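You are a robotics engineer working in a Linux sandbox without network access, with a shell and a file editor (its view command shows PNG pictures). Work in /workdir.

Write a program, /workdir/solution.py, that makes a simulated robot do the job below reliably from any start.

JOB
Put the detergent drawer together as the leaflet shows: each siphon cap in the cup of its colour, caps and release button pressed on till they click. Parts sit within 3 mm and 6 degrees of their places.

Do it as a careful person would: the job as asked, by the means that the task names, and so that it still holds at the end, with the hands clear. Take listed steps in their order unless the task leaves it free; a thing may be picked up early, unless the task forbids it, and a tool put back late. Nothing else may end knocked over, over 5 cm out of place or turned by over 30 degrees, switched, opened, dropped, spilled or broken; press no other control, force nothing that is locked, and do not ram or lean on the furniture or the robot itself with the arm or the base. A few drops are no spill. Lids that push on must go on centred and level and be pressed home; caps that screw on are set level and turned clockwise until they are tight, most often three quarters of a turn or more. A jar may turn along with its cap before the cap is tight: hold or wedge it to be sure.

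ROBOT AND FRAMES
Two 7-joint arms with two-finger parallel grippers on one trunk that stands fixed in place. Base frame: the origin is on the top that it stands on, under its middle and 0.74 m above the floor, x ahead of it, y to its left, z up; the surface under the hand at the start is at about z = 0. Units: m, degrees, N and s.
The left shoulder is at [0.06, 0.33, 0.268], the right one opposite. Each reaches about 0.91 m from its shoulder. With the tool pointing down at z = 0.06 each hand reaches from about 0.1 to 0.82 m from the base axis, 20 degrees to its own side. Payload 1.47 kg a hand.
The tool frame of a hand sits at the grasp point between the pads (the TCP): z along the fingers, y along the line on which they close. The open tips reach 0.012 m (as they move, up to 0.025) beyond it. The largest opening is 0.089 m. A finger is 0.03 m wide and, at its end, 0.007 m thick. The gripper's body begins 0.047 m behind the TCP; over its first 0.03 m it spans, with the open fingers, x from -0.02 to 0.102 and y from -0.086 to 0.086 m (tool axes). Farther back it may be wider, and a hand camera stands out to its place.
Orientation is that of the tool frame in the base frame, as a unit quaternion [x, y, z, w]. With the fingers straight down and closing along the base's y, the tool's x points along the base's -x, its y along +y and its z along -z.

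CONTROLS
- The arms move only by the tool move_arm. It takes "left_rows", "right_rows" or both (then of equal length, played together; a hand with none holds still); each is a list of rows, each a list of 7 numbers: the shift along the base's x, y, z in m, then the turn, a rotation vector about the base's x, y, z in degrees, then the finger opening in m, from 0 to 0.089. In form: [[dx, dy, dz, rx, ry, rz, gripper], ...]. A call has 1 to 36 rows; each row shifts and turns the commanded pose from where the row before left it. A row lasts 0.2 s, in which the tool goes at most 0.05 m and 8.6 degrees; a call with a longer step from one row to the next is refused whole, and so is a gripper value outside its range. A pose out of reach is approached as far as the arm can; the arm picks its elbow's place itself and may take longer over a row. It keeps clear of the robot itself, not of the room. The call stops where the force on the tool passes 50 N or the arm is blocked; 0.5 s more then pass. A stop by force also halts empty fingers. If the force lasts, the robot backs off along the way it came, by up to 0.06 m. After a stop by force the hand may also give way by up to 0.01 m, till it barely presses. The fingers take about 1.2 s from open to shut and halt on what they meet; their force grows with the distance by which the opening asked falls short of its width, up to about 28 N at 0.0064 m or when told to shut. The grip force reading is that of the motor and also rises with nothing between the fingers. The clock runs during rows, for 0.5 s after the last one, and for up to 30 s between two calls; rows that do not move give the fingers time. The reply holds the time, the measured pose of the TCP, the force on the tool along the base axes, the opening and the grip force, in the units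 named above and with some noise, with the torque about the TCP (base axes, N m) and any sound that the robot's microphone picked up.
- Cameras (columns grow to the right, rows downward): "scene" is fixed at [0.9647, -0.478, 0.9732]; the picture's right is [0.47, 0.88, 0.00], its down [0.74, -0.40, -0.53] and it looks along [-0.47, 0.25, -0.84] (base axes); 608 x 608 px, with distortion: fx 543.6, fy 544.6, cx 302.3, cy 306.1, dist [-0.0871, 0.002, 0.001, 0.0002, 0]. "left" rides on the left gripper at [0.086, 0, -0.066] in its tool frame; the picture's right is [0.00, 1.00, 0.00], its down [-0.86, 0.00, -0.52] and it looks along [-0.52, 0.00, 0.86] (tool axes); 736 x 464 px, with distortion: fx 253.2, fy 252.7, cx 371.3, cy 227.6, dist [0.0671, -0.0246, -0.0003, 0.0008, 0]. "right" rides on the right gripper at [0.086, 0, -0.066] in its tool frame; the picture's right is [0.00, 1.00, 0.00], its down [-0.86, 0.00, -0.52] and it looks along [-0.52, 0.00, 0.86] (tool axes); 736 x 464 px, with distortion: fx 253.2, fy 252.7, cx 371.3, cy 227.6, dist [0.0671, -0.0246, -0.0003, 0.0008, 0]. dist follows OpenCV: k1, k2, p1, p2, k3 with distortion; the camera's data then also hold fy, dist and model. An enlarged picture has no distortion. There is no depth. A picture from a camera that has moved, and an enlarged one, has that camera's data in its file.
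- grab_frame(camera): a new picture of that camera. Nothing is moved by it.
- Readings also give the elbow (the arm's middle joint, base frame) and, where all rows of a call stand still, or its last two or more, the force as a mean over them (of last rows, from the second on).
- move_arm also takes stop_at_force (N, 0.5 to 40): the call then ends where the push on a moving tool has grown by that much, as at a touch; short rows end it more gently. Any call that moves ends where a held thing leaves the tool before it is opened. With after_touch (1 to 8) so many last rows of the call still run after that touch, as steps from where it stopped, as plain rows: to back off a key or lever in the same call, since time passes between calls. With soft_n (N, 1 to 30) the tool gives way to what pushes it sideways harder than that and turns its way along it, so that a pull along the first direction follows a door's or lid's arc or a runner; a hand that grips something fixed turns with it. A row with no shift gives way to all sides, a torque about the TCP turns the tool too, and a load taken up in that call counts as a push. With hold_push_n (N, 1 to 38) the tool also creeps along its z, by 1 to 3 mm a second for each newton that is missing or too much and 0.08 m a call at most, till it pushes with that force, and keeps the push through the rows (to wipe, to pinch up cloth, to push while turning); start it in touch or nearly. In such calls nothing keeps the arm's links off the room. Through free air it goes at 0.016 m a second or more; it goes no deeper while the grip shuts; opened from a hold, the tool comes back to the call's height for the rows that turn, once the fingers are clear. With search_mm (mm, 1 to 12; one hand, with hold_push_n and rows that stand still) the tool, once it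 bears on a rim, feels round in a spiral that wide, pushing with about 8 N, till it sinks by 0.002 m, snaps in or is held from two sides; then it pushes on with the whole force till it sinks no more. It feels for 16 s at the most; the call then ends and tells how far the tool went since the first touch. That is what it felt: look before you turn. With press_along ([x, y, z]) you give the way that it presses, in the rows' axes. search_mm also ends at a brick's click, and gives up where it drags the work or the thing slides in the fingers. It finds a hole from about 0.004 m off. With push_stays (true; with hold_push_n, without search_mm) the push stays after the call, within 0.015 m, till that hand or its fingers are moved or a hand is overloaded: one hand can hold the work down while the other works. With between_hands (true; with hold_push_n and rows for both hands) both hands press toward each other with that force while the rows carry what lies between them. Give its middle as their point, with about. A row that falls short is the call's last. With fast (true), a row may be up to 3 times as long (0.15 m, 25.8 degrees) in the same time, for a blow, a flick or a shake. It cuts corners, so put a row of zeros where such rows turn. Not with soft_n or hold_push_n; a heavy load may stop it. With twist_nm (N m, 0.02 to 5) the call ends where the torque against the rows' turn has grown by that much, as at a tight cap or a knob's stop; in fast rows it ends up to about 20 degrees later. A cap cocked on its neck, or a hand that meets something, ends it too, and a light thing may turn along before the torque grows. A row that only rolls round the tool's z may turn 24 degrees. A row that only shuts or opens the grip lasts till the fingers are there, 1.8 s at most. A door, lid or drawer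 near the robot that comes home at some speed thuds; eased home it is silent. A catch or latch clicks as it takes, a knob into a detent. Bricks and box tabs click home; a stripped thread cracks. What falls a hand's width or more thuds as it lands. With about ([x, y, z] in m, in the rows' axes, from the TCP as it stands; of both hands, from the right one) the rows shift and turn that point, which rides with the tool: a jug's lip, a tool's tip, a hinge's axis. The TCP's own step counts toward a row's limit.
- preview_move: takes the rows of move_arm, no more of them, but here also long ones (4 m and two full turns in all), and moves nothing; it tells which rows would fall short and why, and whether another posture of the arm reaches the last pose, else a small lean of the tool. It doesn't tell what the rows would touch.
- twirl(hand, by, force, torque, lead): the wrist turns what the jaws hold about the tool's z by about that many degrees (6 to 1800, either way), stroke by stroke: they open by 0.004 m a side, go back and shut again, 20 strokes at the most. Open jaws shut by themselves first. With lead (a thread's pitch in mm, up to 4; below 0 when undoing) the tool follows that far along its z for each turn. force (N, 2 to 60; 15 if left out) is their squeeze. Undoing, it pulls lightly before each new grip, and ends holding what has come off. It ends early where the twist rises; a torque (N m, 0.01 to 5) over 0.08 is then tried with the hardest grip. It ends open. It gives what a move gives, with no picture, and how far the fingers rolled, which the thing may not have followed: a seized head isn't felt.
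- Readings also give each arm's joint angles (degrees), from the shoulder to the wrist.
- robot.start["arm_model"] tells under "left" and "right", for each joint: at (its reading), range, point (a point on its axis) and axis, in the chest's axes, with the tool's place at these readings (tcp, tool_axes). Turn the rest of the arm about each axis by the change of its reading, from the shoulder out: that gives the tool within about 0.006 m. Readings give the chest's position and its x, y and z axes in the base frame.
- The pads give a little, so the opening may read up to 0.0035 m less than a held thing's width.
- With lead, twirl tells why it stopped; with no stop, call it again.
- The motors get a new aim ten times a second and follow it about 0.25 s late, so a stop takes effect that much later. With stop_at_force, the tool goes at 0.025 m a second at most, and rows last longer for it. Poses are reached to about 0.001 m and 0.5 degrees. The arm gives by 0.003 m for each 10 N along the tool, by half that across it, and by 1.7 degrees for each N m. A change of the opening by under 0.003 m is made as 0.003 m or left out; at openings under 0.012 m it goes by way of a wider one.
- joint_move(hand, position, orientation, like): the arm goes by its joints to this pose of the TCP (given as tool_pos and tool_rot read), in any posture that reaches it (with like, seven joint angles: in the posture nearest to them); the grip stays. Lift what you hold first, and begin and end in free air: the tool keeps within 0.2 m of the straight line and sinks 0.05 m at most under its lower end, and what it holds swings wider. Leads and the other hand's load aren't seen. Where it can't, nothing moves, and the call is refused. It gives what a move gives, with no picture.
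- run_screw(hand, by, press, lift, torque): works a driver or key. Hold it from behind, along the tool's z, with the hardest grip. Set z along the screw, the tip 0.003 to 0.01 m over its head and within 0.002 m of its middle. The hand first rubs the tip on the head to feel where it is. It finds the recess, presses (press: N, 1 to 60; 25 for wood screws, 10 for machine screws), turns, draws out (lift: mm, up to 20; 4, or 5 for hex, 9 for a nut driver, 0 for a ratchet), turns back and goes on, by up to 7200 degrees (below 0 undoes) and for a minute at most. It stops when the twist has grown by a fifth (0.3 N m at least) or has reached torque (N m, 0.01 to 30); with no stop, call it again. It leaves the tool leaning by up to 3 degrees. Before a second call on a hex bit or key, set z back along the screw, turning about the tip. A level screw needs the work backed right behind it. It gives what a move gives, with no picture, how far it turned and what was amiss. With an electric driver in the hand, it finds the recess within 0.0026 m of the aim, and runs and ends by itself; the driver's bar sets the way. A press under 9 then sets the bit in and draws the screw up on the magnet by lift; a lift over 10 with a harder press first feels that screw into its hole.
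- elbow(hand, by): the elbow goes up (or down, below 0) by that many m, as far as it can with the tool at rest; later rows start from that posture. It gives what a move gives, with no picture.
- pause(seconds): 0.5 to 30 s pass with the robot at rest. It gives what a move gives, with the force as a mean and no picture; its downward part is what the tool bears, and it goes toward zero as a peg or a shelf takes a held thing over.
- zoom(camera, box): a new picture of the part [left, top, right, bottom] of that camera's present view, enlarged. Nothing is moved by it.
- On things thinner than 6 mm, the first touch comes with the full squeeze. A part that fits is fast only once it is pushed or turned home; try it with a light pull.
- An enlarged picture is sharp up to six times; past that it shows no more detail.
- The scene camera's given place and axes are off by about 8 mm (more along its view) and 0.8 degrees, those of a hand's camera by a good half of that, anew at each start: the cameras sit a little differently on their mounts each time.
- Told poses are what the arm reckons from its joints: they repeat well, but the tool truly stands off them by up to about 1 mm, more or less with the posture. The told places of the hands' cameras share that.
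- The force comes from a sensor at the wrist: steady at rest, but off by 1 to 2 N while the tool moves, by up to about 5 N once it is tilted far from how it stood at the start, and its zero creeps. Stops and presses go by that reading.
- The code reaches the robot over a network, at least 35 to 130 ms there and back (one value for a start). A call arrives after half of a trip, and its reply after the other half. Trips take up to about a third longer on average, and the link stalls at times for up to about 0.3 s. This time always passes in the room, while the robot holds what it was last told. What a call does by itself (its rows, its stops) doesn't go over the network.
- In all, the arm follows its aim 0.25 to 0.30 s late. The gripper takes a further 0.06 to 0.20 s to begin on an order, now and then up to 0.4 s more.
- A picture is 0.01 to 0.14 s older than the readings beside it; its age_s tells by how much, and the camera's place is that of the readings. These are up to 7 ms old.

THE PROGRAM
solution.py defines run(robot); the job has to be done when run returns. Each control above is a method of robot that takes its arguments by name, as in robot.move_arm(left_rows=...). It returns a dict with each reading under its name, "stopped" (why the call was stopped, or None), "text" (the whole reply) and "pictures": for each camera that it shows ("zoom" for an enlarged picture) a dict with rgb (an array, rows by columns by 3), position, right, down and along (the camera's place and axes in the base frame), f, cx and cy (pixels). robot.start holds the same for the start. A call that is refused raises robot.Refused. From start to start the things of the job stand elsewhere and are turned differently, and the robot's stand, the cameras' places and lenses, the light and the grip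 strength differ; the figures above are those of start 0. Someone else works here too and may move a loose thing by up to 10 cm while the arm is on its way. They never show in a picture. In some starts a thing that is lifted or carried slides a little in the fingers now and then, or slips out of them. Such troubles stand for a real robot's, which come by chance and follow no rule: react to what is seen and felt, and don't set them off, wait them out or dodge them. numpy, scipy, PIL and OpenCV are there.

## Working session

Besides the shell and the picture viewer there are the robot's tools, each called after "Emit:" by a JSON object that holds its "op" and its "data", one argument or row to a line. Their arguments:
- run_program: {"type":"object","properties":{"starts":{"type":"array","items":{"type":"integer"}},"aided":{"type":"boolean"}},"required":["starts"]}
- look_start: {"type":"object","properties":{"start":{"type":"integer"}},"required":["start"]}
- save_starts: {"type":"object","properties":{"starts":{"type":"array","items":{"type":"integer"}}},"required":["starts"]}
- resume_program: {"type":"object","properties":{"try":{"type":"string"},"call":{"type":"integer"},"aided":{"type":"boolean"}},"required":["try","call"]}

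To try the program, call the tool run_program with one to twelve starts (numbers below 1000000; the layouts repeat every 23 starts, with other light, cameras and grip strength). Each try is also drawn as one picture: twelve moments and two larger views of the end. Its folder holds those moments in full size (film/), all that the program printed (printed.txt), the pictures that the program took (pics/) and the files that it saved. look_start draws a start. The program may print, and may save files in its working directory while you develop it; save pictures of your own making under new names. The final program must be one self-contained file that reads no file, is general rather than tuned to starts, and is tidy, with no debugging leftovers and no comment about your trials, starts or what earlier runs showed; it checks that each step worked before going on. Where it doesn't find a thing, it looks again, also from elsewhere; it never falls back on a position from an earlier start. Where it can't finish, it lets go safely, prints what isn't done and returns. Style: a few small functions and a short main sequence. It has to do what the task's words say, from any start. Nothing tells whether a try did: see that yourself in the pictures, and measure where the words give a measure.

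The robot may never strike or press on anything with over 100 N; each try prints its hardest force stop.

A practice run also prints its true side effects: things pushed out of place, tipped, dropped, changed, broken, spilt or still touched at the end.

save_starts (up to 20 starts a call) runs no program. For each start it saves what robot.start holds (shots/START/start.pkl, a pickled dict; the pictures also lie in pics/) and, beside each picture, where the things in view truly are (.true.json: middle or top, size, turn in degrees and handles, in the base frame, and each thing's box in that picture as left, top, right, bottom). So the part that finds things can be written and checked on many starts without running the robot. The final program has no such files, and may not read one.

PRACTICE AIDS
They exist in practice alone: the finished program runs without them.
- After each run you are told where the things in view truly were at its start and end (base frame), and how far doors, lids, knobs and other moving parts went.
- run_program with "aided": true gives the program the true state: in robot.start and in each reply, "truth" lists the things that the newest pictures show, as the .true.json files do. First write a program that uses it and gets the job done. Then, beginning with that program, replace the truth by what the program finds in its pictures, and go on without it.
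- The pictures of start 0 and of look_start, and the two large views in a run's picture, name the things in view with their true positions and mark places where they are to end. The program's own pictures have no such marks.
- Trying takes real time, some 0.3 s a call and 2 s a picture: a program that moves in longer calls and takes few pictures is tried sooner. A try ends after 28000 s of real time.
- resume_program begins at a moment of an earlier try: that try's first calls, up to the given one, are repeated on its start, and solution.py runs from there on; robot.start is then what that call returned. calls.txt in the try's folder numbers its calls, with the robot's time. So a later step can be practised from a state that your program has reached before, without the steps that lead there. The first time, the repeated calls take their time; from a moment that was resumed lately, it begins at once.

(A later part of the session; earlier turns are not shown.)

```bash
cd /workdir && cat src/e_plan.py src/f_job.py
```

```text
# ---------------------------------------------------------------- planning

PLAY = 8
REGRASP = 2
Grasp = namedtuple('Grasp', 'tool width cost')


def grasps_of(part):
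    """The ways to hold a part: the tool's poses in the part's frame, the widths, and costs for a poor hold."""
    found = []
    for axis, box in part.handles:
        middle, half = as_boxes([box])[0]
        width, face = 2 * half[axis], np.where(np.arange(3) == axis, 0, half)
        patch = np.unique(np.array(list(itertools.product(np.linspace(-.93, .93, 14), repeat=3))) * face, axis=0)
        upright = pose(turn=[-90 * Z, 0 * Z, 90 * X][axis]) @ spins(180)[:, None] @ spins(15, Y)
        turns, depth, aside = (np.array(column) for column in zip(*itertools.product(
            upright.reshape(-1, 4, 4), range(3, 19, 2), range(-12, 13, 6))))
        tip = fingertip(width)
        tools = turns @ pose(np.c_[aside, 0 * depth, depth - tip - abs(turns[:, :3, 2]) @ face])
        local = carry(inv(tools), patch)
        area = ((abs(local[..., 0]) < 15.5) & (abs(local[..., 2] - tip + 19) < 18.5)).mean(1) * 4 * face[face > 0].prod()
        tools = pose(middle) @ tools
        free = box_gap(hand_boxes(width, min(89, width + PLAY)), tools, part.boxes) > .25
        cost = 12 / np.sqrt(area + .1) + 90 / depth ** 2 + abs(aside) / 40
        found += [Grasp(tools[k], width, cost[k]) for k in np.flatnonzero(free & (area > 9))]
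    return Grasp(*map(np.array, zip(*found)))


class Planner:
    """Weighs the ways to bring one part to its seat. All costs are infinite for what cannot be done."""

    def __init__(self, bench, part):
        self.bench, self.part, self.grasps = bench, part, grasps_of(part)
        self.twins = part.twins[::15] if len(part.twins) > 2 else part.twins
        self.onward = self.direct = self.stand_cost = None

    def lean_cost(self, tools, boxes):
        """The cost of the tool's lean, on a bare table."""
        lean = np.degrees(np.arccos(np.clip(-tools[:, 2, 2], -1, 1)))
        lowest = (tools[:, None, 2, :3] * boxes[:, 0] - abs(tools[:, None, 2, :3]) * boxes[:, 1]).sum(2).min(1) + tools[:, 2, 3]
        return np.where((lean < 52) & (lowest > .6), (lean / 45) ** 2 + lean / 60 + (90 * tools[:, 2, 1]) ** 2 / 100, np.inf)

    def crowd_cost(self, tools, boxes):
        """The cost of coming near the other things."""
        gap = np.full(len(tools), 50.)
        for other in self.bench.others(self.part):
            local = inv(other.T) @ tools
            near = np.flatnonzero(box_gap(boxes, local, other.outer) < 12) if norm(local[:, :3, 3]).min() < 350 else []
            if len(near):
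                gap[near] = np.minimum(gap[near], box_gap(boxes, local[near], other.boxes))
        return np.where(gap > .8, 1 / np.maximum(gap, .8), np.inf)

    def place_cost(self, tools, boxes):
        cost = self.lean_cost(tools, boxes)
        live = np.isfinite(cost)
        if live.any():
            cost[live] += self.crowd_cost(tools[live], boxes)
        return cost

    def by_width(self, cost_of, tools, which):
        """A cost for the tool poses of the grasps numbered in which, each with the hand opened for that grasp."""
        cost, widths = np.empty(len(tools)), self.grasps.width[which]
        for width in np.unique(widths):
            cost[widths == width] = cost_of(tools[widths == width], hand_boxes(width, min(89, width + PLAY)))
        return cost

    def reach(self, tools, boxes, under=45):
        return self.bench.arm.reach(tools, boxes, HEADROOM + under - tools[:, 2, 3].clip(max=HEADROOM + under - 1))

    def reach_cost(self, tools, boxes):
        """The cost of the arm's posture; nearly equal poses are worked out only once."""
        keys = np.round(tools[:, :3].reshape(len(tools), -1) / ([.1, .1, .1, 25] * 3))
        _, first, back = np.unique(keys, axis=0, return_index=True, return_inverse=True)
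        return self.reach(tools[first], boxes)[1][back.ravel()]

    def release_heights(self, tools, boxes):
        """For tool poses that seat the part: how high over them the fingers have room to let go, and the cost."""
        heights = np.arange(0, self.part.drop + 1, 3)
        cost = np.array([self.place_cost(raised(tools, height), boxes) + height / 8 for height in heights])
        return heights[cost.argmin(0)], cost.min(0) + 2 * self.lean_cost(raised(tools, 50), boxes)

    def pairs(self, T, cost):
        """The tool poses of the grasps with a finite cost, for all twins of the part's pose T; and the grasps' numbers."""
        which = np.flatnonzero(np.isfinite(cost))
        return (T @ self.twins[:, None] @ self.grasps.tool[which]).reshape(-1, 4, 4), np.tile(which, len(self.twins))

    def look_ahead(self):
        """Works out what it costs to seat the part from each grasp on, directly or by way of set-downs."""
        grasps, part, every = self.grasps, self.part, np.arange(len(self.grasps.cost))
        steep = -grasps.tool[:, 2, 2] > (.99 if part.stands[0][2, 2] > .99 else .7)
        tools, which = self.pairs(part.home(), np.where(steep, 0, np.inf))
        cost = self.by_width(lambda *args: self.release_heights(*args)[1], tools, which)
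        live = np.isfinite(cost)
        if live.any():
            cost[live] += self.by_width(self.reach_cost, raised(tools[live], -3), which[live])
        self.direct = np.full(len(every), np.inf)
        np.minimum.at(self.direct, which, cost)
        ease = np.array([self.by_width(self.lean_cost, stand @ grasps.tool, every) for stand in part.stands])
        self.onward = self.direct
        for _ in range(4):
            self.stand_cost = (ease + grasps.cost + self.onward).min(1)
            self.onward = np.minimum(self.direct, (ease + self.stand_cost[:, None]).min(0) + REGRASP)
        self.next_stand = (ease + self.stand_cost[:, None]).argmin(0)

    def best_pick(self, T):
        """The best grasp on the part at pose T: its cost to the end, its number and the tool's pose."""
        tools, which = self.pairs(T, self.onward)
        cost = self.by_width(self.lean_cost, tools, which) + (self.grasps.cost + self.onward)[which]
        best = np.inf, None, None
        order = np.argsort(cost)[:np.isfinite(cost).sum()]
        for chunk in (order[k:k + 150] for k in range(0, len(order), 150)):
            if cost[chunk[0]] + 1 > best[0]:
                break
            total = cost[chunk] + self.by_width(self.crowd_cost, tools[chunk], which[chunk])
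            chunk, total = chunk[np.isfinite(total)], total[np.isfinite(total)]
            if len(chunk):
                total += self.by_width(self.reach_cost, tools[chunk], which[chunk])
                if total.min() < best[0]:
                    best = total.min(), which[chunk[total.argmin()]], tools[chunk[total.argmin()]]
        return best

    def shun(self, number, cost):
        """Makes a grasp that has failed, and those turned like it, dearer."""
        turns = self.grasps.tool[:, :3, :3]
        self.grasps.cost[(turns * turns[number]).sum((1, 2)) > 2.99] += cost

    def best_seating(self):
        """For the part as it is held: the posture over the seat and the height at which to let go, or None."""
        arm, part = self.bench.arm, self.part
        tools = part.home() @ self.twins @ inv(arm.grip)
        boxes = hand_boxes(arm.width, arm.width + PLAY)
        heights, cost = self.release_heights(tools, boxes)
        postures, reach_cost = arm.reach(raised(tools, heights), arm.boxes(), HEADROOM - part.home()[2, 3] - heights)
        best = (cost + reach_cost).argmin()
        return (postures[best], heights[best]) if np.isfinite(cost + reach_cost)[best] else None

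    def best_press(self):
        """The pose of the shut hand that bears on the seated part from above, and the posture over it."""
        part, boxes = self.part, hand_boxes(0, 0)
        tops = part.boxes[:, 0] + part.boxes[:, 1] * Z
        local = (pose(tops + fingertip(0) * Z)[:, None] @ spins(30) @ DOWN).reshape(-1, 4, 4)
        tools = part.twin(part.home(), part.T) @ local
        cost = self.crowd_cost(tools, boxes) + norm(local[:, :2, 3] - part.middle[:2]) / 20 - local[:, 2, 3] / 20
        live = np.flatnonzero(np.isfinite(cost) & (box_gap(boxes, raised(local, 2), part.boxes) > 1.5))
        postures, reach_cost = self.reach(tools[live], boxes) if len(live) else (None, [np.inf])
        if np.isinf(min(reach_cost)):
            raise Setback('no way to press it')
        best = (cost[live] + reach_cost).argmin()
        return tools[live[best]], postures[best]

    def free_spots(self):
        """A few roomy places on the table that lie well within the arm's reach."""
        bench = self.bench
        spots = np.array(list(itertools.product(range(0, 800, 25), range(-800, 800, 25), [0])), float)
        spots = spots[bench.inside(spots) > self.part.radius + 100]
        solids = [(other.T, other.outer) for other in bench.others(self.part)] + bench.arm.room
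        room = np.min([ball_gap(carry(inv(T), spots[:, None] + 15 * Z), 0, boxes) for T, boxes in solids], 0)
        room = np.minimum(room, norm(spots) - 100)
        score = np.minimum(room, self.part.radius + 80) - np.maximum(0, abs(norm(spots - bench.arm.base) - 400) - 80) / 2
        score -= norm(spots - self.part.centre()) / 25
        for _ in range(8):
            best = score.argmax()
            yield spots[best]
            score[norm(spots - spots[best]) < 60] = -np.inf

    def best_set_down(self, number):
        """For the part as it is held: the posture over a place from which it can be taken well, and its pose there."""
        arm, part, index = self.bench.arm, self.part, self.next_stand[number]
        stand = part.stands[index]
        stand = pose(-part.centre(stand) * [1, 1, 0]) @ stand
        best = np.inf, None, None
        for rank, spot in enumerate(self.free_spots()):
            poses = pose(spot) @ spins(30) @ stand
            tools = poses @ inv(arm.grip)
            boxes = np.vstack([hand_boxes(arm.width, min(89, arm.width + PLAY)), arm.boxes()[-1:]])
            postures, cost = arm.reach(tools, boxes, HEADROOM)
            cost += 5 * self.crowd_cost(tools, boxes + [0 * Z, [4, 4, 0]]) + rank / 5
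            for k in np.argsort(cost)[:np.isfinite(cost).sum()]:
                total = cost[k] + min(self.best_pick(poses[k])[0], 99)
                if total < best[0]:
                    best = total, postures[k], poses[k]
                if best[0] < self.stand_cost[index] + 3.5:
                    return best[1:]
        if best[1] is None:
            raise Setback(f'no place to put the {part.name} down')
        return best[1:]


# ---------------------------------------------------------------- handling

TOUCH = 5
IN_PLACE = 2.5


def approach(bench, planner):
    """Brings the hand over the part and makes sure of the part's pose. Returns the grasp's number and the tool's pose."""
    arm, part = bench.arm, planner.part
    for attempt in range(4):
        planner.look_ahead()
        cost, number, tool = planner.best_pick(part.T)
        if np.isinf(cost):
            raise Setback('no way to take it')
        width, planned = planner.grasps.width[number], part.T
        postures, cost = planner.reach(tool[None], hand_boxes(width, min(89, width + PLAY)))
        if np.isinf(cost[0]):
            planner.shun(number, 3)
            continue
        arm.travel(postures[0])
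        bench.look(part)
        if part.apart(planned, part.T) < 4:
            return number, part.twin(part.T, planned) @ inv(planned) @ tool
    raise Setback('it does not stay where it was seen')


def pick_up(bench, planner):
    """Takes the part and lifts it. Returns the grasp's number."""
    arm, part = bench.arm, planner.part
    number, tool = approach(bench, planner)
    width, grip = planner.grasps.width[number], inv(planner.grasps.tool[number])
    part.T = before = tool @ grip
    planner.shun(number, .2)
    fingers = carry(tool, corners(hand_boxes(width, min(89, width + PLAY))[:2]))
    clear = carry(part.T, corners(part.outer))[:, 2].max() - fingers[:, 2].min() + 8
    arm.opening = min(89, width + PLAY)
    arm.move(raised(tool, clear), 50)
    if not bench.track(part, [ON_TABLE * .6]) or part.apart(before, part.T) > 4:
        part.known = False
        raise Setback('it is not where it was')
    tool = part.twin(part.T, before) @ inv(grip)
    if norm(difference(arm.T, tool)[0][:2]) > 1.2 or abs(arm.width - arm.opening) > 1.5:
        arm.move(raised(tool, clear))
    part.known = False
    if not arm.move(tool, 20, stop_at_force=TOUCH) and norm(difference(arm.T, tool)[0]) > 2:
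        raise Setback('the hand met something on its way down')
    arm.open_to(0)
    if not -4 < arm.width - width < 2.5 or arm.width < .6:
        raise Setback('the fingers missed it')
    arm.load, arm.grip, arm.held, part.known = part, grip, arm.width, True
    arm.rise()
    bench.track_load()
    return number


def let_go(arm):
    """Opens the fingers a little and draws them straight up."""
    arm.load = None
    arm.open_to(arm.width + PLAY)
    arm.withdraw()


def set_down(bench, planner, number):
    """Puts the held part on a free place, so that it can be taken anew."""
    arm, part = bench.arm, planner.part
    posture, target = planner.best_set_down(number)
    arm.travel(posture)
    for height in (12, 3):
        part.known = bench.track_load()
        height = height if part.known else 40
        arm.move(raised(part.twin(target, part.T) @ inv(arm.grip), height), 80)
    arm.move(raised(arm.T, -3 - height), 4 + height / 4, stop_at_force=2)
    part.T = part.twin(target, part.T)
    let_go(arm)


def line_up(bench, part, height):
    """Holds the part over its seat, by sight of both."""
    arm = bench.arm
    for _ in range(4):
        bench.track_drawer()
        view = bench.view_of(part, *[part.host] * (part.host is not bench.drawer))
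        if part.host is not bench.drawer:
            bench.track(part.host, [SNUG], view)
        if not bench.track_load(view):
            return False
        target = raised(part.twin(part.home(), part.T), height)
        off = part.apart(part.T, target)
        if off > .5:
            arm.move(target @ inv(arm.grip), 80)
        if off < 3:
            return True


def lower(arm, entry, depth):
    """Lowers the held part by feel through a mouth that lies entry under it. Tells whether it went down by depth."""
    goal, mouth = arm.T[2, 3] - depth, arm.T[2, 3] - entry
    for size in (1, 1.5, 2, None):
        if arm.move(raised(arm.T, min(0, max(goal, mouth - 4) - arm.T[2, 3])), 7, stop_at_force=3):
            arm.move(raised(arm.T, goal - arm.T[2, 3]), 15, stop_at_force=TOUCH)
        if arm.T[2, 3] < goal + 2.5 or not size:
            return arm.T[2, 3] < goal + 4
        arm.wiggle(size, 3)


def insert(bench, part, posture, height):
    """Lowers the held part into its seat and lets go there. Tells whether it went in."""
    arm, height = bench.arm, max(height, 6 * part.clicks)
    arm.travel(posture)
    for _ in range(3):
        if not line_up(bench, part, part.entry + 4):
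            break
        above = arm.T[2, 3]
        down = lower(arm, 4, part.entry + 4 - height)
        bench.track_load()
        if down and over_seat(part):
            let_go(arm)
            return True
        arm.move(raised(arm.T, above - arm.T[2, 3]), 40)
    return False


def over_seat(part):
    """Whether the part stands about straight in the mouth of its seat, or deeper."""
    home = part.twin(part.home(), part.T)
    shift = part.centre() - part.centre(home)
    return norm(shift[:2]) < 4 and shift[2] < part.entry and norm(difference(home, part.T)[1]) < 7


def press(bench, planner):
    """Presses the part home with the shut fingertips. Tells whether it clicked, or was felt at the right height."""
    arm, part = bench.arm, planner.part
    tool, posture = planner.best_press()
    above = max(0, part.T[2, 3] - part.home()[2, 3]) + 6
    arm.travel(posture)
    arm.opening = 0
    arm.move(raised(tool, above), 40)
    for force in (25, 40, None) if part.clicks else (10,):
        arm.move(raised(arm.T, tool[2, 3] - 20 - arm.T[2, 3]), 8, **{'stop_at_force': force} if force else {})
        if arm.clicked:
            break
    home = arm.clicked or abs(arm.T[2, 3] - tool[2, 3]) < 2
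    arm.withdraw()
    return home


def look_at_seat(bench, part):
    """Measures the drawer and a part that should be in its seat. Tells whether the part was seen."""
    bench.track_drawer()
    tries = [(part.twin(part.home(), part.T), SNUG), (part.T, LOOSE), (part.T, ASKEW)]
    found = best_fit(bench.view_of(part, margin=12), part, tries, bench.others(part))
    if found.quality > SEEN:
        part.seen_at(found.T)
    return found.quality > SEEN


def settle(bench, planner):
    """Makes sure that a part over its seat is home: by sight, and by pressing if it has to click or is in doubt."""
    part = planner.part
    seen = look_at_seat(bench, part)
    if not seen or part.clicks or part.apart(part.T, part.home()) > IN_PLACE:
        if not (over_seat(part) and press(bench, planner)):
            part.known = seen
            return False
        part.T = part.twin(part.home(), part.T)
    bench.drawer.riders.append(part)
    return True


def fit_part(bench, part):
    """Works on one part till it is seen in its seat."""
    arm, planner, number = bench.arm, Planner(bench, part), None
    for _ in range(14):
        try:
            bench.find([bench.drawer] if arm.load else [bench.drawer, part])
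            if not arm.load and over_seat(part) and settle(bench, planner):
                return
            if not arm.load:
                number = pick_up(bench, planner)
            direct = planner.direct[number] < planner.onward[number] + .5
            seating = direct and planner.best_seating()
            if not (seating and insert(bench, part, *seating)):
                planner.shun(number, 2 * direct)
                set_down(bench, planner, number)
        except (Setback, bench.robot.Refused) as setback:
            print(f'{part.name}: {setback}')
            recover(arm)
    raise Setback(f'the {part.name} could not be fitted')


def recover(arm):
    """Gets the hand clear after a setback."""
    with contextlib.suppress(Setback):
        if arm.load:
            return arm.rise()
    with contextlib.suppress(Setback):
        if not arm.load:
            let_go(arm)


def run(robot):
    bench = Bench(robot)
    try:
        bench.take_stock()
        for part in bench.parts:
            fit_part(bench, part)
    except (Setback, robot.Refused) as setback:
        print(f'{setback}; not done:', ', '.join(part.name for part in bench.parts if part not in bench.drawer.riders))
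    bench.arm.move(raised(bench.arm.T, 80))
```

```bash
cd /workdir && cat src/c_vision.py
```

```text
# ---------------------------------------------------------------- seeing

# Colours are the logarithms of red and blue over green. HUES gives each strong colour's hue and least saturation.
TABLE_TINT, BROWN, ASIDE = np.array([[.19, -.22], [2.25, -2.6], [.76, .65]])
HUES = {'blue': (137, .3), 'green': (-142, .35), 'red': (-2, .6), 'orange': (-63, .75)}
# How far a pose may be off, in shift and turn.
UNMOVED, ON_TABLE = np.array([[.8, .8, .4, .2, .2, .5], [5, 5, .5, .3, .3, 6]])
SNUG, LOOSE, ASKEW = np.array([[.7, .7, .3, .4, .4, .7], [2, 2, 5, 4, 4, 3], [5, 5, 8, 12, 12, 8]])
GRIPPED = np.array([[1, .7, 2, 1, 2, 1], [5, 1.5, 6, 3, 10, 3], [10, 2, 10, 4, 25, 4]])
SEEN = .62
LEAFLET_LEAN = pose(turn=-30 * X)
LEAFLET = as_boxes([(-210, 210, 0, 150, 0, 305)])
Fit = namedtuple('Fit', 'T quality evidence')


class View:
    """An undistorted picture with its camera's pose. Its colours are taken relative to the table's."""

    def __init__(self, picture, mount, cast):
        self.told = pose(1000 * np.asarray(picture['position']))
        self.told[:3, :3] = np.transpose([picture['right'], picture['down'], picture['along']])
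        self.T = self.told @ mount
        self.focal, self.middle = picture['f'], np.array([picture['cx'], picture['cy']])
        self.rgb = cv2.GaussianBlur(picture['rgb'].astype('f4'), (0, 0), .8)
        self.size = np.array(self.rgb.shape[1::-1])
        self.chroma = np.log((self.rgb[..., ::2] + 4) / (self.rgb[..., 1:2] + 4))
        self.cast, self.colours = cast, {}
        self.clear = np.ones(self.size[::-1], bool)

    def leave_out(self, solids, within=np.inf):
        self.clear &= ~self.outline(solids, within)

    def project(self, points):
        local = carry(inv(self.T), points)
        return self.focal * local[..., :2] / np.maximum(local[..., 2:], 5) + self.middle

    def on_level(self, pixel, height):
        """Where the pixel's ray comes down to that height."""
        ray = self.T[:3, :3] @ [*(pixel - self.middle) / self.focal, 1]
        return self.T[:3, 3] + ray * (height - self.T[2, 3]) / min(ray[2], -1e-3)

    def scale(self, point):
        return self.focal / max(5, carry(inv(self.T), point)[0, 2])

    def sample(self, image, pixels):
        """The image's values at the pixels; 0 beyond its border."""
        x, y = np.moveaxis(np.clip(np.rint(pixels), 0, self.size - 1).astype(int), -1, 0)
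        return image[y, x] * (abs(pixels - self.size / 2) < self.size / 2 - 2).all(-1)

    def outline(self, solids, within=np.inf):
        """The pixels that are covered by those convex solids that begin within a distance."""
        mask = np.zeros(self.size[::-1], 'u1')
        for points in solids:
            depths = carry(inv(self.T), points)[:, 2]
            if depths.max() > 20 and depths.min() < within:
                cv2.fillConvexPoly(mask, cv2.convexHull(self.project(points).astype('i4')), 1)
        return mask > 0

    def shows(self, colour):
        """How far each pixel has a colour, from 0 to 1."""
        if colour not in self.colours:
            chroma, lit = np.float32(self.chroma - self.cast), self.rgb.max(2)
            if colour == 'table':
                share = (lit > 30) & (abs(chroma @ BROWN - 1.2) < .55) & (abs(chroma @ ASIDE) < .065)
            elif colour == 'white':
                share = np.clip(1.25 - chroma @ BROWN / .7, 0, 1) * ((lit > 50) & (chroma @ BROWN > -.9) & (abs(chroma @ ASIDE) < .12))
            else:
                hue, least = HUES[colour]
                along = chroma @ pose(turn=hue * Z)[:2, 0]
                share = (lit > 25) & (along > least) & (along > .88 * norm(chroma))
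            self.colours[colour] = np.float32(share)
        return self.colours[colour]

    def spots(self, colour):
        """The places of the patches of a colour, each with a vote that grows with the bare table round it."""
        _, labels, stats, middles = cv2.connectedComponentsWithStats(np.uint8((self.shows(colour) > .5) & self.clear))
        for label in np.flatnonzero(stats[1:, 4] > 12) + 1:
            place = self.on_level(middles[label], 18)
            if (700 if colour == 'white' else 80) < stats[label, 4] / self.scale(place) ** 2 < 40000 and norm(place[:2]) < 1150:
                near, far = (cv2.dilate(np.uint8(labels == label), np.ones((k, k))) for k in (7, 13))
                border = (far > near) & self.clear
                yield [*place, .1 + self.shows('table')[border].sum() / (border.sum() + 20)]


def colour_cast(views):
    """A camera's colour cast, from the table's brown in its views."""
    chroma = np.vstack([view.chroma[view.clear & (view.rgb[..., 1] > 40)][::11] for view in views])
    chroma = chroma[(abs(chroma @ ASIDE) < .12) & (abs(chroma @ BROWN - 1.2) < 1)]
    brown = chroma[np.argsort(chroma @ BROWN)][int(.7 * len(chroma)):int(.95 * len(chroma))].mean(0)
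    for _ in range(3):
        brown = np.average(chroma, 0, np.exp(-(norm(chroma - brown) / .05) ** 2) + 1e-12)
    return brown - TABLE_TINT


def likely_spots(views, colour):
    """The places where the views show patches of a colour, with their votes, the likeliest first."""
    spots = np.array([spot for view in views for spot in view.spots(colour)]).reshape(-1, 4)
    while len(spots):
        near = norm(spots[:, None, :2] - spots[:, :2]) < 40
        group = near[(near @ spots[:, 3]).argmax()]
        yield np.average(spots[group, :3], 0, spots[group, 3]), spots[group, 3].sum()
        spots = spots[~group]


def anneal(score, first, scatters, count=500):
    """Looks for the best-scoring row: keeps the best few and scatters new ones round them, ever more narrowly."""
    rows = first
    for stage, scatter in enumerate(scatters):
        best = rows[np.argsort(-score(rows, stage))[:25]]
        rows = np.vstack([best, best[chance.integers(len(best), size=count)] + chance.normal(size=(count, len(scatter))) @ scatter])
    return rows[score(rows, len(scatters)).argmax()]


def find_leaflet(views):
    """The pose of the leaflet's foot: where a leaning white board with bare table round it fits all views."""
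    along, up = np.linspace(-190, 190, 7), np.array([20, 70, 130])
    face = [(x, 0, z) for x in along for z in (6, 18, 110, 200, 280)] + [(s * x, 0, z) for s in (-1, 1) for x in (206, 196) for z in up]
    beside = [(s * x, 0, z) for s in (-1, 1) for x in (215, 228) for z in up]
    before = [(x, y, 0) for x in along for y in (-5, -16)]
    points = np.vstack([carry(LEAFLET_LEAN, np.array(face + beside)), before])
    weights = np.r_[np.ones(len(face)), np.full(len(beside), -2), np.full(len(before), -1.5)]
    signs = [(view.shows('white') - view.shows('table')) * view.clear for view in views]

    def score(rows, stage):
        placed = carry(pose(rows * [1, 1, 0], rows * Z), points)
        return sum(view.sample(sign, view.project(placed)) for view, sign in zip(views, signs)) @ weights

    first = chance.uniform([0, -900, 0], [1000, 900, 360], (20000, 3))
    best = anneal(score, first, [np.diag([k, k, k / 3]) for k in (30, 20, 12, 8, 4, 2)], 1200)
    return pose(best * [1, 1, 0], best * Z)


def find_table(views, leaflet):
    """The table's frame, turned about as the leaflet is, and the box of its top in that frame."""
    signs = [(2 * view.shows('table') - 1) * view.clear for view in views]
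    along, beside = np.linspace(-1, 1, 31)[:, None, None] * X, np.array([-45, -25, -10, 10, 25, 45])

    def border(frame, side, span, nearest):
        """How clearly the table ends on one side, and how far off."""
        distances = nearest + np.arange(0, 640, 8)
        points = carry(frame @ pose(turn=side * Z), span * along + (distances[:, None, None] + beside)[..., None] * Y)
        seen = sum(view.sample(sign, view.project(points)) for view, sign in zip(views, signs))
        scores = np.clip(seen, -2, 2).sum(1) @ -np.sign(beside)
        return scores.max(), distances[scores.argmax()]

    frames = leaflet @ pose(turn=np.arange(-30, 31, 1.5)[:, None] * Z)
    frame = max(frames, key=lambda T: border(T, 0, 650, 150)[0] + border(T, 180, 650, 250)[0])
    left, right, front, back = (border(frame, *side)[1] for side in ((90, 250, 400), (-90, 250, 400), (180, 650, 250), (0, 650, 150)))
    return frame, as_boxes([(-left, right, -front, back, 0, 0)])


def guesses(view, thing, spot, others):
    """The resting poses near a spot whose silhouettes best match the patch of the thing's colour."""
    shrink = min(1, np.clip(thing.radius, 20, 45) / thing.radius / view.scale(spot))
    known = view.outline([carry(other.T, solid) for other in others for solid in other.solids
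                          if other.colour == thing.colour and other not in thing.riders])
    share = view.shows(thing.colour)
    contrast = np.tanh(8 * (share - cv2.blur(share, (int(5 / shrink) * 2 + 1,) * 2)))
    signs = (share - .5 + contrast / 2) * (view.clear & ~known)
    half = int(1.5 * thing.radius * view.scale(spot) * shrink) + 6
    span = half + int((thing.radius / 2 + 45) * view.scale(spot) * shrink)
    pixel = view.project(spot)[0]
    signs = cv2.resize(signs, None, fx=shrink, fy=shrink, interpolation=cv2.INTER_AREA)
    signs = cv2.warpAffine(signs, np.c_[np.eye(2), span - ((pixel + .5) * shrink - .5)], (2 * span + 1,) * 2)
    found = []
    for rest, spin in itertools.product(thing.rests, spins(6 if thing.radius > 60 else 12)):
        centre = thing.centre(spin @ rest)
        T = pose(view.on_level(pixel, centre[2]) - centre) @ spin @ rest
        shape = np.zeros((2 * half + 1,) * 2, 'u1')
        for solid in thing.solids:
            hull = cv2.convexHull(np.int32(((view.project(carry(T, solid)) - pixel) * shrink + half) * 8))
            cv2.fillConvexPoly(shape, hull, 1, shift=3)
        outer, inner = cv2.dilate(shape, np.ones((7, 7))) - shape, shape - cv2.erode(shape, np.ones((7, 7)))
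        match = cv2.matchTemplate(signs, np.float32(shape / shape.sum() + inner / inner.sum() - 2 * outer / outer.sum()) / 4, cv2.TM_CCORR)
        _, score, _, at = cv2.minMaxLoc(match)
        found.append((score, pose(view.on_level(pixel + (np.array(at) + half - span) / shrink, centre[2]) - centre) @ spin @ rest))
    found.sort(key=lambda entry: -entry[0])
    chosen = []
    for score, T in found:
        if score > max(.2, found[0][0] - .15) and len(chosen) < 12 and all(thing.apart(T, old) > .45 * thing.radius for old in chosen):
            chosen.append(T)
    return chosen


class Edges:
    """The edges of a thing and its riders as they should show in a view, and the picture's own edges across them."""

    def __init__(self, view, thing, T, others):
        self.view, self.thing, self.others = view, thing, others
        self.members = [thing, *thing.riders]
        self.colour = np.max([view.shows(colour) for colour in {member.colour for member in self.members}], 0)
        self.place(T)

    def place(self, T):
        view, thing = self.view, self.thing
        eye = view.T[:3, 3]
        poses = {other: other.T for other in self.others} | {rider: T @ inv(thing.T) @ rider.T for rider in thing.riders} | {thing: T}
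        seen = [member.edges_seen(poses[member], eye) for member in self.members]
        owners = np.repeat(self.members, [len(points) for points, *_ in seen])
        points, tangents, normals, outline = map(np.concatenate, zip(*seen))
        shown = view.sample(view.clear, view.project(points))
        for other, there in poses.items():
            shown &= (owners == other) | ~hidden(carry(inv(there), points), carry(inv(there), eye)[0], other.cores).any(1)
        self.share = shown.mean()
        self.points = points[shown]
        self.pixels = view.project(self.points)
        stretch = view.project(self.points + tangents[shown]) - self.pixels
        self.along, self.weights = unit(stretch), norm(stretch) * np.where(outline[shown], 1, .5)
        self.across = self.along[:, ::-1] * [1, -1]
        outward = view.project(self.points + normals[shown]) - self.pixels
        self.across *= np.where((outward * self.across).sum(1) < 0, -1, 1)[:, None]

    def slopes(self, about):
        """How far each point moves across its edge, in pixels, for a shift and a turn of the thing."""
        view = self.view
        depth = carry(inv(view.T), self.points)[:, 2:]
        slope = np.c_[view.focal * self.across, -((self.pixels - view.middle) * self.across).sum(1)] / depth @ view.T[:3, :3].T
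        return np.c_[slope, np.radians(np.cross(self.points - about, slope))]

    def peaks(self, reach):
        """The strength and the exact offset of the picture's edges within reach pixels of each point."""
        offsets = np.arange(-reach - 4, reach + 5)
        line = self.pixels[:, None] + self.across[:, None] * offsets[:, None]

        def read(image, aside):
            return cv2.remap(image, np.float32(line + aside * self.along[:, None]), None, cv2.INTER_LINEAR, borderMode=cv2.BORDER_REPLICATE)

        colour = sum(read(self.view.rgb, aside) for aside in (-2, 0, 2)) / 3
        rise = norm(colour[:, 4:-2] - colour[:, 2:-4]) * 90 / (colour[:, 3:-3].max(2) + 40)
        before, here, after = rise[:, :-2], rise[:, 1:-1], rise[:, 2:]
        strength = np.clip((here - 1.5) / (here + 2), 0, 1) * (here >= before) * (here > after)
        exact = offsets[4:-4] + np.clip((before - after) / np.minimum(2 * (before + after - 2 * here), -1e-6), -.5, .5)
        coloured = np.minimum(1, 2 * read(self.colour, 0))
        return strength * (.4 + .6 * np.maximum(coloured[:, 1:-7], coloured[:, 3:-5])), exact


def fit(view, thing, T, spread, others=(), axes=np.eye(3)):
    """Moves the thing's model from pose T onto the picture's edges.

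    spread tells how far T may be off in shift and turn along the axes. The answer holds the pose, the share of the
    model's edges that was found, and the evidence: the length found, less the length missed.
    """
    start, about, state = T, thing.centre(T), np.zeros(6)
    basis = np.kron(np.eye(2), axes) * spread
    close = max(1.2, .3 * view.scale(about))
    edges = Edges(view, thing, T, others)
    for search in (1, .3, 0, 0, 0):
        if len(edges.points) < 15:
            return Fit(start, 0, -1000)
        J, weights = edges.slopes(thing.centre(T)) @ basis, edges.weights / edges.weights.sum()
        reach = int(np.clip(2.5 * search * norm(J).max(), 3 * close, 110))
        strength, offsets = edges.peaks(reach)
        rows = np.arange(len(J))
        if search:
            widths = np.geomspace(max(close, reach / 9), close, 5)
            blurred = [np.minimum(1, 2.5 * w * cv2.GaussianBlur(np.float32(strength), (6 * int(w) + 3, 1), w)) for w in widths]
            scatters = [np.linalg.cholesky(inv(np.eye(6) * 4 + J.T * weights @ J / w ** 2)).T for w in widths[:-1]]

            def score(steps, stage):
                found = blurred[stage][rows, np.clip(np.rint(steps @ J.T) + reach, 0, 2 * reach).astype(int)]
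                return found @ weights - .004 * ((state + steps) ** 2).sum(1)

            step = anneal(score, search * chance.normal(size=(1200, 6)) * chance.random((1200, 1)) ** .3, scatters, 300)
        else:
            nearest = (strength * np.exp(-(offsets / (2 * close)) ** 2)).argmax(1)
            strength, offsets, step = strength[rows, nearest], offsets[rows, nearest], np.zeros(6)
            for _ in range(4):
                trust = 200 / close ** 2 * weights * strength / (1 + (1.5 * (offsets - J @ step) / close) ** 2)
                step = np.linalg.solve(J.T * trust @ J + np.eye(6), J.T * trust @ offsets - state)
            quality = weights @ (np.minimum(1, 2 * strength) * (abs(offsets - J @ step) < close))
        state += step
        T = moved(start, *(basis @ state).reshape(2, 3), about)
        edges.place(T)
    return Fit(T, quality * min(1, edges.share / .2), (2 * quality - 1) * edges.weights.sum() / view.scale(about))


def best_fit(view, thing, tries, others, axes=np.eye(3)):
    """Fits from each pair of pose and spread in turn; a later fit has to be clearly better to count."""
    best = None
    for T, spread in tries:
        found = fit(view, thing, T, spread, others, axes)
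        if best is None or found.evidence > best.evidence + .1 * abs(best.evidence) + 3:
            best = found
        if best.quality > .93:
            break
    return best


def recognise(view, thing, spot, spread, others):
    """The fitted poses of the thing near a spot with their qualities, best first."""
    fits = [fit(view, thing, T, spread, others) for T in guesses(view, thing, spot, others)]
    return sorted(fits, key=lambda found: -found.evidence)
```

```bash
cd /workdir && cat src/d_scene.py src/tail.py; cat tmp/sub.py; cat build.sh
```

```text
# ---------------------------------------------------------------- knowing where things are

class Bench:
    """The table with its things, the arm that works there, and the ways of looking at them."""

    def __init__(self, robot):
        self.robot = robot
        self.arm, self.idle = Arm(robot, 'left'), Arm(robot, 'right')
        self.arm.other, self.idle.other = self.idle, self.arm
        self.drawer, self.block = make_drawer(), make_block()
        self.parts = make_parts(self.drawer)
        self.things = [self.drawer, self.block, *self.parts]
        self.leaflet, self.table, self.overview = None, None, []
        self.scene_box = [0, 0, *robot.start['pictures']['scene']['rgb'].shape[1::-1]]
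        self.spread = np.array([8, 8, 5, 1, 1, 6])

    def others(self, thing):
        return [other for other in self.things if other.known and other is not thing]

    def leaflet_solids(self):
        if self.leaflet is None:
            return []
        return [carry(self.leaflet, np.array([(x, y, z) for x in (-218, 218) for y, z in ((-6, 0), (150, 275), (215, 0))]))]

    def view(self, points=None, arm=None, with_leaflet=False):
        """A hand camera's picture, enlarged to just hold the points."""
        arm = arm or self.arm
        focal, centre, size = arm.lens
        middle, half, within = size / 2, size / 2, np.inf
        if points is not None:
            local = carry(inv(arm.T @ CAMERA @ arm.mount), points)
            pixels = np.clip(1.02 * focal * local[:, :2] / np.maximum(local[:, 2:], 5) + centre, 0, size)
            within = local[:, 2].max()
            half = size / 2 * np.clip(((np.ptp(pixels, axis=0) + 12) / size).max(), 1 / 6, 1)
            middle = np.clip((pixels.min(0) + pixels.max(0)) / 2, half, size - half)
        box = np.clip([middle - half, middle + half], 0, size).ravel().tolist()
        view = View(self.robot.zoom(camera=arm.side, box=box)['pictures']['zoom'], arm.mount, arm.cast)
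        arm.T = view.told @ inv(CAMERA)
        arm.bias = arm.T[:3, 3] - arm.told
        if arm.load:
            arm.load.T = arm.T @ arm.grip
        view.leave_out(arm.solids(.7)[:-3] + arm.other.solids(6) + ([] if with_leaflet else self.leaflet_solids()), within)
        return view

    def view_of(self, *things, margin=6):
        return self.view(np.vstack([carry(thing.T, corners(thing.outer + [0 * Z, [margin] * 3])) for thing in things]), with_leaflet=True)

    def scene_view(self):
        view = View(self.robot.zoom(camera='scene', box=self.scene_box)['pictures']['zoom'], np.eye(4), 0)
        view.leave_out(self.arm.solids(12) + self.idle.solids(12) + self.leaflet_solids())
        view.cast = colour_cast([view])
        return view

    def in_sight(self, tools, postures, spot):
        """Whether the camera, at each tool pose, has a free line to the spot."""
        arm, eyes = self.arm, (tools @ CAMERA)[:, :3, 3]
        line = spot + np.linspace(.1, .8, 8)[:, None] * (eyes - spot)[:, None]
        fixed, own = arm.fixed_balls(), arm.balls(arm.frames(postures))[:, arm.link < 4]
        gaps = [(norm(line[:, :, None] - fixed[:, :3]) - fixed[:, 3]).min((1, 2)),
                (norm(line[:, :, None] - own[:, None]) - arm.radii[arm.link < 4]).min((1, 2)),
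                *[ball_gap(carry(inv(T), line), 0, solid) for T, solid in arm.room]]
        return np.min(gaps, 0) > 20

    def has_view(self, spot):
        arm = self.arm
        x, y, depth = carry(inv(arm.T @ CAMERA), spot)[0]
        ray = (arm.T @ CAMERA)[:3, 3] - spot
        return (abs(x) < .9 * depth and -.65 * depth < y < .1 * depth and norm(ray) < 520 and ray[2] > .7 * norm(ray)
                and self.in_sight(arm.T[None], arm.q, spot)[0])

    def face(self, spot, distance, heading=None):
        """Points the hand at a spot from above; with a heading, so that the camera stands about on that side."""
        leans = np.vstack([pose()[None], *[spins(60) @ pose(turn=lean * X) @ inv(spins(60)) for lean in (20, 40)]])
        tools = (pose(spot) @ leans[:, None] @ spins(45) @ DOWN @ pose(-distance * Z)).reshape(-1, 4, 4)
        postures, cost = self.arm.reach(tools, self.arm.boxes())
        cost += 4 * (1 + tools[:, 2, 2]) + np.where(self.in_sight(tools, postures, spot), 0, 5)
        if heading is not None:
            cost -= 3 * tools[:, :3, 0] @ pose(turn=heading * Z)[:3, 0]
        cost[carry(tools, corners(self.arm.boxes()))[..., 2].min(1) < HEADROOM] = np.inf
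        if np.isinf(cost.min()):
            raise Setback('no view of that place')
        self.arm.travel(postures[cost.argmin()])

    def heading(self):
        return np.degrees(np.arctan2(self.arm.T[1, 0], self.arm.T[0, 0]))

    def survey(self):
        """Looks all round with both hands raised, and finds the leaflet and the side on which the work lies."""
        arms = self.arm, self.idle
        turns = [115 * np.sign(arm.q[6]) * arm.signs[6] * Z for arm in arms]
        views = {arm: [] for arm in arms}
        for step in range(3):
            rows = {}
            for arm, turn in zip(arms, turns):
                rows.update(arm.rows(0 * Z, turn, 5) if step else arm.rows((450 - arm.T[2, 3]) * Z, 0 * Z, 5))
            reply = self.robot.move_arm(**rows)
            for arm in arms:
                arm.read(reply)
            for arm in arms:
                views[arm].append(self.view(arm=arm))
        for arm in arms:
            arm.cast = colour_cast(views[arm])
            for view in views[arm]:
                view.cast = arm.cast
        self.overview = [self.scene_view(), *views[self.arm], *views[self.idle]]
        self.leaflet = find_leaflet(self.overview)
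        for view in self.overview:
            view.leave_out(self.leaflet_solids())
        self.table = find_table(self.overview, self.leaflet)
        self.fence()
        spots = [(*spot, vote) for colour in HUES for spot, vote in likely_spots(self.overview, colour) if self.inside(spot) > 0]
        if sum(y * vote for _, y, _, vote in spots) < 0:
            self.arm, self.idle = self.idle, self.arm
        self.park(np.array(spots))
        return views[self.arm]

    def inside(self, spots):
        """How far the spots lie within the table's edges."""
        frame, ((middle, half),) = self.table
        return (half - abs(carry(inv(frame), spots) - middle))[:, :2].min(1)

    def fence(self):
        """Tells the arms where the leaflet, the wall behind the table and the neighbouring benches are."""
        frame, top = self.table
        (left, *_), (right, back, _) = corners(top)[[0, -1]]
        walls = as_boxes([(-3000, 3000, back - 30, 3000, 0, 3000), (-3000, left - 250, -3000, 3000, 0, 3000),
                          (right + 250, 3000, -3000, 3000, 0, 3000)])
        self.arm.room = self.idle.room = [(self.leaflet @ LEAFLET_LEAN, LEAFLET), (frame, walls)]

    def measure_leaflet(self):
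        """Corrects the leaflet's place from close by."""
        board = Thing('leaflet', 'white', [(-210, 210, 0, 2, 0, 305, 0)])
        self.face(carry(self.leaflet, -40 * Y)[0], 300)
        found = fit(self.view(with_leaflet=True), board, self.leaflet @ LEAFLET_LEAN, ON_TABLE * [2, 2, 1, 1, 1, .5], self.others(None))
        if found.quality > .6:
            self.leaflet = found.T @ inv(LEAFLET_LEAN)
            self.fence()

    def park(self, spots):
        """Draws the idle arm in over its own foot, turned away from the work."""
        idle = self.idle
        tools = (pose(idle.base) @ spins(20)[:, None] @ pose([200, 0, 380]) @ spins(90) @ DOWN).reshape(-1, 4, 4)
        postures, cost = idle.reach(tools, idle.boxes())
        cost += 2 * np.exp(-abs(idle.clearance(postures, idle.boxes())) / 40) + 2 * (postures[:, 5] < 0)
        cost += np.exp((400 - norm(tools[:, None, :2, 3] - spots[:, :2])) / 100) @ spots[:, 3] / spots[:, 3].mean()
        idle.travel(postures[cost.argmin()])

    def calibrate(self):
        """Finds how the camera truly sits on the hand, from the drawer as it shows from four sides."""
        drawer, arm, start = self.drawer, self.arm, self.heading()
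        marks, sightings = corners(drawer.outer), []
        for heading in start + np.arange(1, 5) * 90:
            self.face(drawer.centre(), 170, heading)
            view = self.view_of(drawer, margin=18)
            found = fit(view, drawer, drawer.T, np.array([8, 8, 6, 2, 2, 3]))
            if found.quality < .7:
                drawer.known = False
                raise Setback('the drawer is not where it was')
            sightings.append((view.told, carry(inv(view.T) @ found.T, marks)))

        def errors(x):
            placed = carry(pose(x[6:9], x[9] * Z), marks)
            return np.concatenate([*[(carry(told @ pose(x[:3], x[3:6]), seen) - placed).ravel() for told, seen in sightings],
                                   x[:3] / 10, x[3:6], x[8:9] * 3])

        x = least_squares(errors, [0] * 6 + [*drawer.T[:2, 3], 0, np.degrees(np.arctan2(drawer.T[1, 0], drawer.T[0, 0]))]).x
        drawer.known = abs(errors(x)[:-7]).max() < 3
        if not drawer.known:
            raise Setback('the views of the drawer disagree')
        arm.mount, self.spread = pose(x[:3], x[3:6]), ON_TABLE
        drawer.seen_at(pose(x[6:9], x[9] * Z))

    def identify(self, things, spot):
        """Tries which of the things lies at a spot, and how. Returns that thing, if any, and whether its pose is beyond doubt."""
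        reach = max(thing.radius for thing in things) + 15
        view = self.view(spot + CORNERS * [reach, reach, 15] * .8)
        fits = [(found, thing) for thing in things for found in recognise(view, thing, spot, self.spread, self.others(thing))]
        best, thing = max(fits, key=lambda entry: entry[0].evidence, default=(None, None))
        if best is None or best.quality < SEEN:
            return None, False
        thing.seen_at(best.T)
        rivals = [found.evidence for found, other in fits if other is not thing or thing.apart(found.T, best.T) > thing.radius / 3]
        return thing, best.evidence > max(rivals, default=0) + 10

    def explained(self, spot, colour):
        """Whether a patch of colour belongs to a known thing or lies off the table."""
        return self.inside(spot)[0] < 20 or spot[0] < -120 or any(
            ball_gap(carry(inv(thing.T), spot), 0, thing.outer) < 20 for thing in self.others(None) if thing.colour == colour)

    def find(self, things):
        """Finds those of the things that are not known: at their last places, by the overview, then by looking round."""
        for lap in range(3):
            for colour in dict.fromkeys(thing.colour for thing in things):
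                last = [thing.centre() * [1, 1, 0] + 18 * Z for thing in things if thing.colour == colour and thing.T is not None and not lap]
                spots = [spot for spot, _ in likely_spots(self.overview, colour) if not self.explained(spot, colour)]
                for spot in (last + spots)[:5 + 2 * lap]:
                    missing = [thing for thing in things if thing.colour == colour and not thing.known]
                    if missing and not self.explained(spot, colour):
                        try:
                            if lap > 1 or not self.has_view(spot):
                                self.face(spot, 260, self.heading() + 90 if lap > 1 else None)
                            self.identify(missing, spot)
                        except Setback:
                            continue
            if all(thing.known for thing in things):
                return
            self.look_round(next(thing for thing in things if not thing.known), lap)
        raise Setback('not found: ' + ', '.join(thing.name for thing in things if not thing.known))

    def look_round(self, thing, lap):
        """Takes a new overview, from over the thing's last place at first, and from farther off in later laps."""
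        middle = np.append(self.arm.base[:2] / 2 + [280, 0], 0) if thing.T is None else thing.centre() * [1, 1, 0]
        self.overview = []
        for turn in (0, 180):
            heading = self.heading() + turn + 60 * lap
            self.face(middle + (lap > 1) * 150 * pose(turn=heading * Z)[:3, 0], 330, heading)
            self.overview.append(self.view())
        self.overview.append(self.scene_view())

    def look(self, thing):
        """Makes sure of a thing's pose from close by, from other sides too while it is in doubt."""
        for turn in (0, 90, 90):
            if turn:
                self.face(thing.centre(), 110, self.heading() + turn)
            seen, sure = self.identify([thing], thing.centre())
            if not seen:
                thing.known = False
                raise Setback(f'the {thing.name} is not where it was')
            if sure:
                return

    def track(self, thing, spreads, view=None, axes=np.eye(3)):
        """Corrects a known thing's pose by a picture. Tells whether it was seen there."""
        found = best_fit(view or self.view_of(thing), thing, [(thing.T, spread) for spread in spreads], self.others(thing), axes)
        if found.quality > SEEN:
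            thing.seen_at(found.T)
        return found.quality > SEEN

    def track_drawer(self):
        before = self.drawer.T
        if not self.track(self.drawer, [UNMOVED, ON_TABLE * .6]) or self.drawer.apart(before, self.drawer.T) > 8:
            self.drawer.known = False
            raise Setback('the drawer is not where it was')

    def track_load(self, view=None):
        """Measures how the part sits in the fingers. Tells whether it was seen there."""
        arm = self.arm
        seen = self.track(arm.load, GRIPPED, view, arm.T[:3, :3])
        arm.grip = inv(arm.T) @ arm.load.T
        return seen

    def take_stock(self):
        """Gets to know the leaflet, the camera and the places of all things."""
        views = self.survey()
        for _ in range(4):
            self.find([self.drawer])
            try:
                self.calibrate()
                break
            except Setback as setback:
                print(setback)
        for view in views:
            view.T = view.told @ self.arm.mount
        self.measure_leaflet()
        self.find(self.parts)
        divider, flap = self.parts[:2]
        self.block.seen_at(flap.T @ pose([0, 22 * np.sign(carry(inv(flap.T), divider.centre())[0, 1]), -8]))
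        self.overview = []


# ================================================================ DEV
import pickle, sys, os, traceback, re
np.set_printoptions(precision=1, suppress=True, linewidth=220)
_LOG = open('log.txt', 'w'); _S = dict(call=0, clock=0, pic=0, truth={}, views={}, fits=[], bench=None)
_T0 = time.time()
def log(*a): _print(f"[{_S['call']:4d} {_S['clock']:5.0f} {time.time() - _T0:4.0f}]", *a, file=_LOG, flush=True)
_print = print
def print(*a):
    log('PRINT', *a); _S['n'] = _S.get('n', 0) + 1
    if _S['n'] < 9 or 'not done' in str(a[0]): _print(f"[{_S['call']}]", *[str(x)[:70] for x in a])
_NAMES = {'detergent drawer':'drawer','drawer divider':'divider','liquid flap':'flap','softener cup':'blue cup','bleach cup':'green cup','cup cover':'cover','drawer front':'front','blue siphon cap':'blue cap','green siphon cap':'green cap','release button':'button','leaflet':'leaflet','slotted block':'block'}
class _Proxy:
    def __init__(s, r): s.r, s.start, s.Refused = r, r.start, r.Refused
    def __getattr__(s, name):
        def call(**k):
            _S['call'] += 1
            try: out = getattr(s.r, name)(**k)
            except s.Refused as e:
                log(name, 'REFUSED', e, np.round(k.get('like', 0))); raise
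            _S['clock'] = out.get('clock', _S['clock'])
            if name in ('zoom', 'grab_frame'):
                _S['pic'] += 1
                _S['truth'] = {}
                tr = out.get('truth') or []
                for t in (tr.get('things', []) if isinstance(tr, dict) else tr): _S['truth'][_NAMES.get(t['name'], t['name'])] = t
                log(' zoom', k['camera'], 'pic', _S['pic'], np.round(k['box']).astype(int))
            elif name != 'preview_move':
                h = k.get('hand') or ('left' if 'left_rows' in k else 'right')
                what = ''
                if name == 'move_arm':
                    rows = np.array(k[h + '_rows']); what = f"n{len(rows)} d{rows[:, :3].sum(0) * 1000} r{rows[:, 3:6].sum(0)} o{rows[-1, 6] * 1000:.1f} " + ' '.join(f'{a}={b}' for a, b in k.items() if 'rows' not in a)
                else: what = f"dq{abs(np.array(out[h + '_joint angles']) - k['like']).max():.1f} q{np.round(out[h + '_joint angles']).astype(int)}" if 'like' in k else str(k)
                extra = [l for l in out['text'].split('\n') if l.strip() and 'joints allow' not in l and not re.match(r'\s*(clock|left_|right_|chest)', l)]
                log(' ' + name, h[0], what, '-> p', np.array(out[h + '_tool_pos']) * 1000, 'F', np.array(out[h + '_wrist_force']), f"w{out[h + '_gripper_width'] * 1000:.1f} g{out[h + '_grip_force']}", ' / '.join(extra)[:330])
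            return out
        return call
_vinit = View.__init__
def _v(s, picture, *a):
    _vinit(s, picture, *a); s.n = _S['pic']; s.call = _S['call']; s.truth = _S['truth']
View.__init__ = _v
_fit = fit
def fit(view, thing, T, spread, others=(), axes=np.eye(3)):
    out = _fit(view, thing, T, spread, others, axes)
    if view.n not in _S['views']: _S['views'][view.n] = dict(T=view.T, told=view.told, f=view.focal, mid=view.middle, cast=view.cast, clear=np.packbits(view.clear), size=view.size, call=view.call, truth=view.truth)
    _S['fits'].append(dict(pic=view.n, name=thing.name, T0=T, spread=spread, axes=axes, others={o.name: o.T for o in others}, own=thing.T, riders=[r.name for r in thing.riders], out=tuple(out), rec=_S.get('rec')))
    if not _S.get('rec'): _say('fit', view, thing, out, T)
    return out
def _say(tag, view, thing, out, T=None):
    t = view.truth.get(thing.name); s = ''
    if T is not None: d = difference(T, out.T); s += f' d{thing.centre(out.T) - thing.centre(T)} r{d[1]}'
    if t: s += f" ERR{thing.centre(out.T) - 1000 * np.array(t['centre'])} yaw{t['yaw']} tilt{t['tilt']}"
    log(f'   {tag} {thing.name} q{out.quality:.2f} e{out.evidence:.0f} c{thing.centre(out.T)} yaw{np.degrees(np.arctan2(out.T[1, 0], out.T[0, 0])):.1f} z{np.round(out.T[:3, 2], 2).tolist()}' + s)
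_rec = recognise
def recognise(view, thing, *a):
    _S['rec'] = True
    try: out = _rec(view, thing, *a)
    finally: _S['rec'] = False
    if out: _say('rec', view, thing, out[0]); log('      rivals', [(round(float(f.evidence)), round(float(thing.apart(f.T, out[0].T)))) for f in out[1:6] if np.isfinite(f.evidence)])
    else: log('   rec', thing.name, 'nothing')
    return out
def _wrap(owner, name):
    f = owner[name] if isinstance(owner, dict) else getattr(owner, name)
    def g(*a, **k):
        log(name.upper(), *[x.name if isinstance(x, Thing) else [t.name for t in x] if isinstance(x, list) and x and isinstance(x[0], Thing) else np.round(x, 1) for x in a if isinstance(x, (Thing, int, float)) or isinstance(x, np.ndarray) and x.size <= 3 or isinstance(x, list) and x and isinstance(x[0], Thing)])
        if name == 'fit_part':
            b = a[0]; r = b.robot; ov = b.overview; b.robot = b.arm.robot = b.idle.robot = None; b.overview = []
            pickle.dump(dict(bench=_state(b), part=a[1].name), open(f"state_{_S['call']}.pkl", 'wb')); b.robot = b.arm.robot = b.idle.robot = r; b.overview = ov
        out = f(*a, **k)
        if name == 'calibrate': log('  mount', *[np.round(v, 2).tolist() for v in difference(np.eye(4), a[0].arm.mount)], a[0].drawer.T[:3, 3])
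        if name in ('look_at_seat', 'press', 'insert'): log('  ->', out, *([round(a[1].apart(a[1].T, a[1].home()), 1), carry(inv(a[1].home()), a[1].centre())[0] - a[1].middle] if name != 'press' else []))
        if name == 'fence': log('  ->', a[0].leaflet[:3, 3], np.degrees(np.arctan2(a[0].leaflet[1, 0], a[0].leaflet[0, 0])))
        return out
    owner.__setitem__(name, g) if isinstance(owner, dict) else setattr(owner, name, g)
def _state(b):
    simple = lambda o: {k: v for k, v in vars(o).items() if k in ('T', 'known', 'bias', 'mount', 'cast', 'opening', 'room', 'lens', 'leaflet', 'table', 'spread', 'scene_box')}
    return dict(side=b.arm.side, bench=simple(b), arm=simple(b.arm), idle=simple(b.idle), things={t.name: (simple(t), [r.name for r in t.riders]) for t in b.things})
for _n in ('survey', 'park', 'calibrate', 'identify', 'look_round', 'look', 'face', 'fence', 'measure_leaflet'):
    if hasattr(Bench, _n): _wrap(Bench, _n)
for _n in ('approach', 'pick_up', 'set_down', 'line_up', 'insert', 'lower', 'press', 'look_at_seat', 'fit_part', 'recover'):
    if _n in globals(): _wrap(globals(), _n)
_run = run
def run(robot):
    try:
        if os.path.exists('/workdir/tmp/resume.py'): exec(open('/workdir/tmp/resume.py').read(), globals()); _resume(_Proxy(robot))
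        else: _run(_Proxy(robot))
    except Exception: log(traceback.format_exc()); _print(traceback.format_exc()[-600:])
    finally: pickle.dump(dict(views=_S['views'], fits=_S['fits']), open('fits.pkl', 'wb')); _print('clock', _S['clock'], 'calls', _S['call'], 'pics', _S['pic'], 'cpu', round(time.process_time()), 'wall', round(time.time() - _T0))
def sub(f,a,b):
    s=open(f).read(); assert s.count(a)==1,(f,a,s.count(a)); open(f,'w').write(s.replace(a,b))
def between(f,a,b,new):
    s=open(f).read(); i=s.index(a); j=s.index(b,i+1) if b else len(s); open(f,'w').write(s[:i]+new+s[j:])
A,B,C,D,E,F,TL=['/workdir/src/'+n+'.py' for n in('a_base','b_robot','c_vision','d_scene','e_plan','f_job','tail')]
#!/bin/sh
cd /workdir; cat src/[a-z]_*.py > sol.py; cat sol.py src/tail.py > solution.py
```

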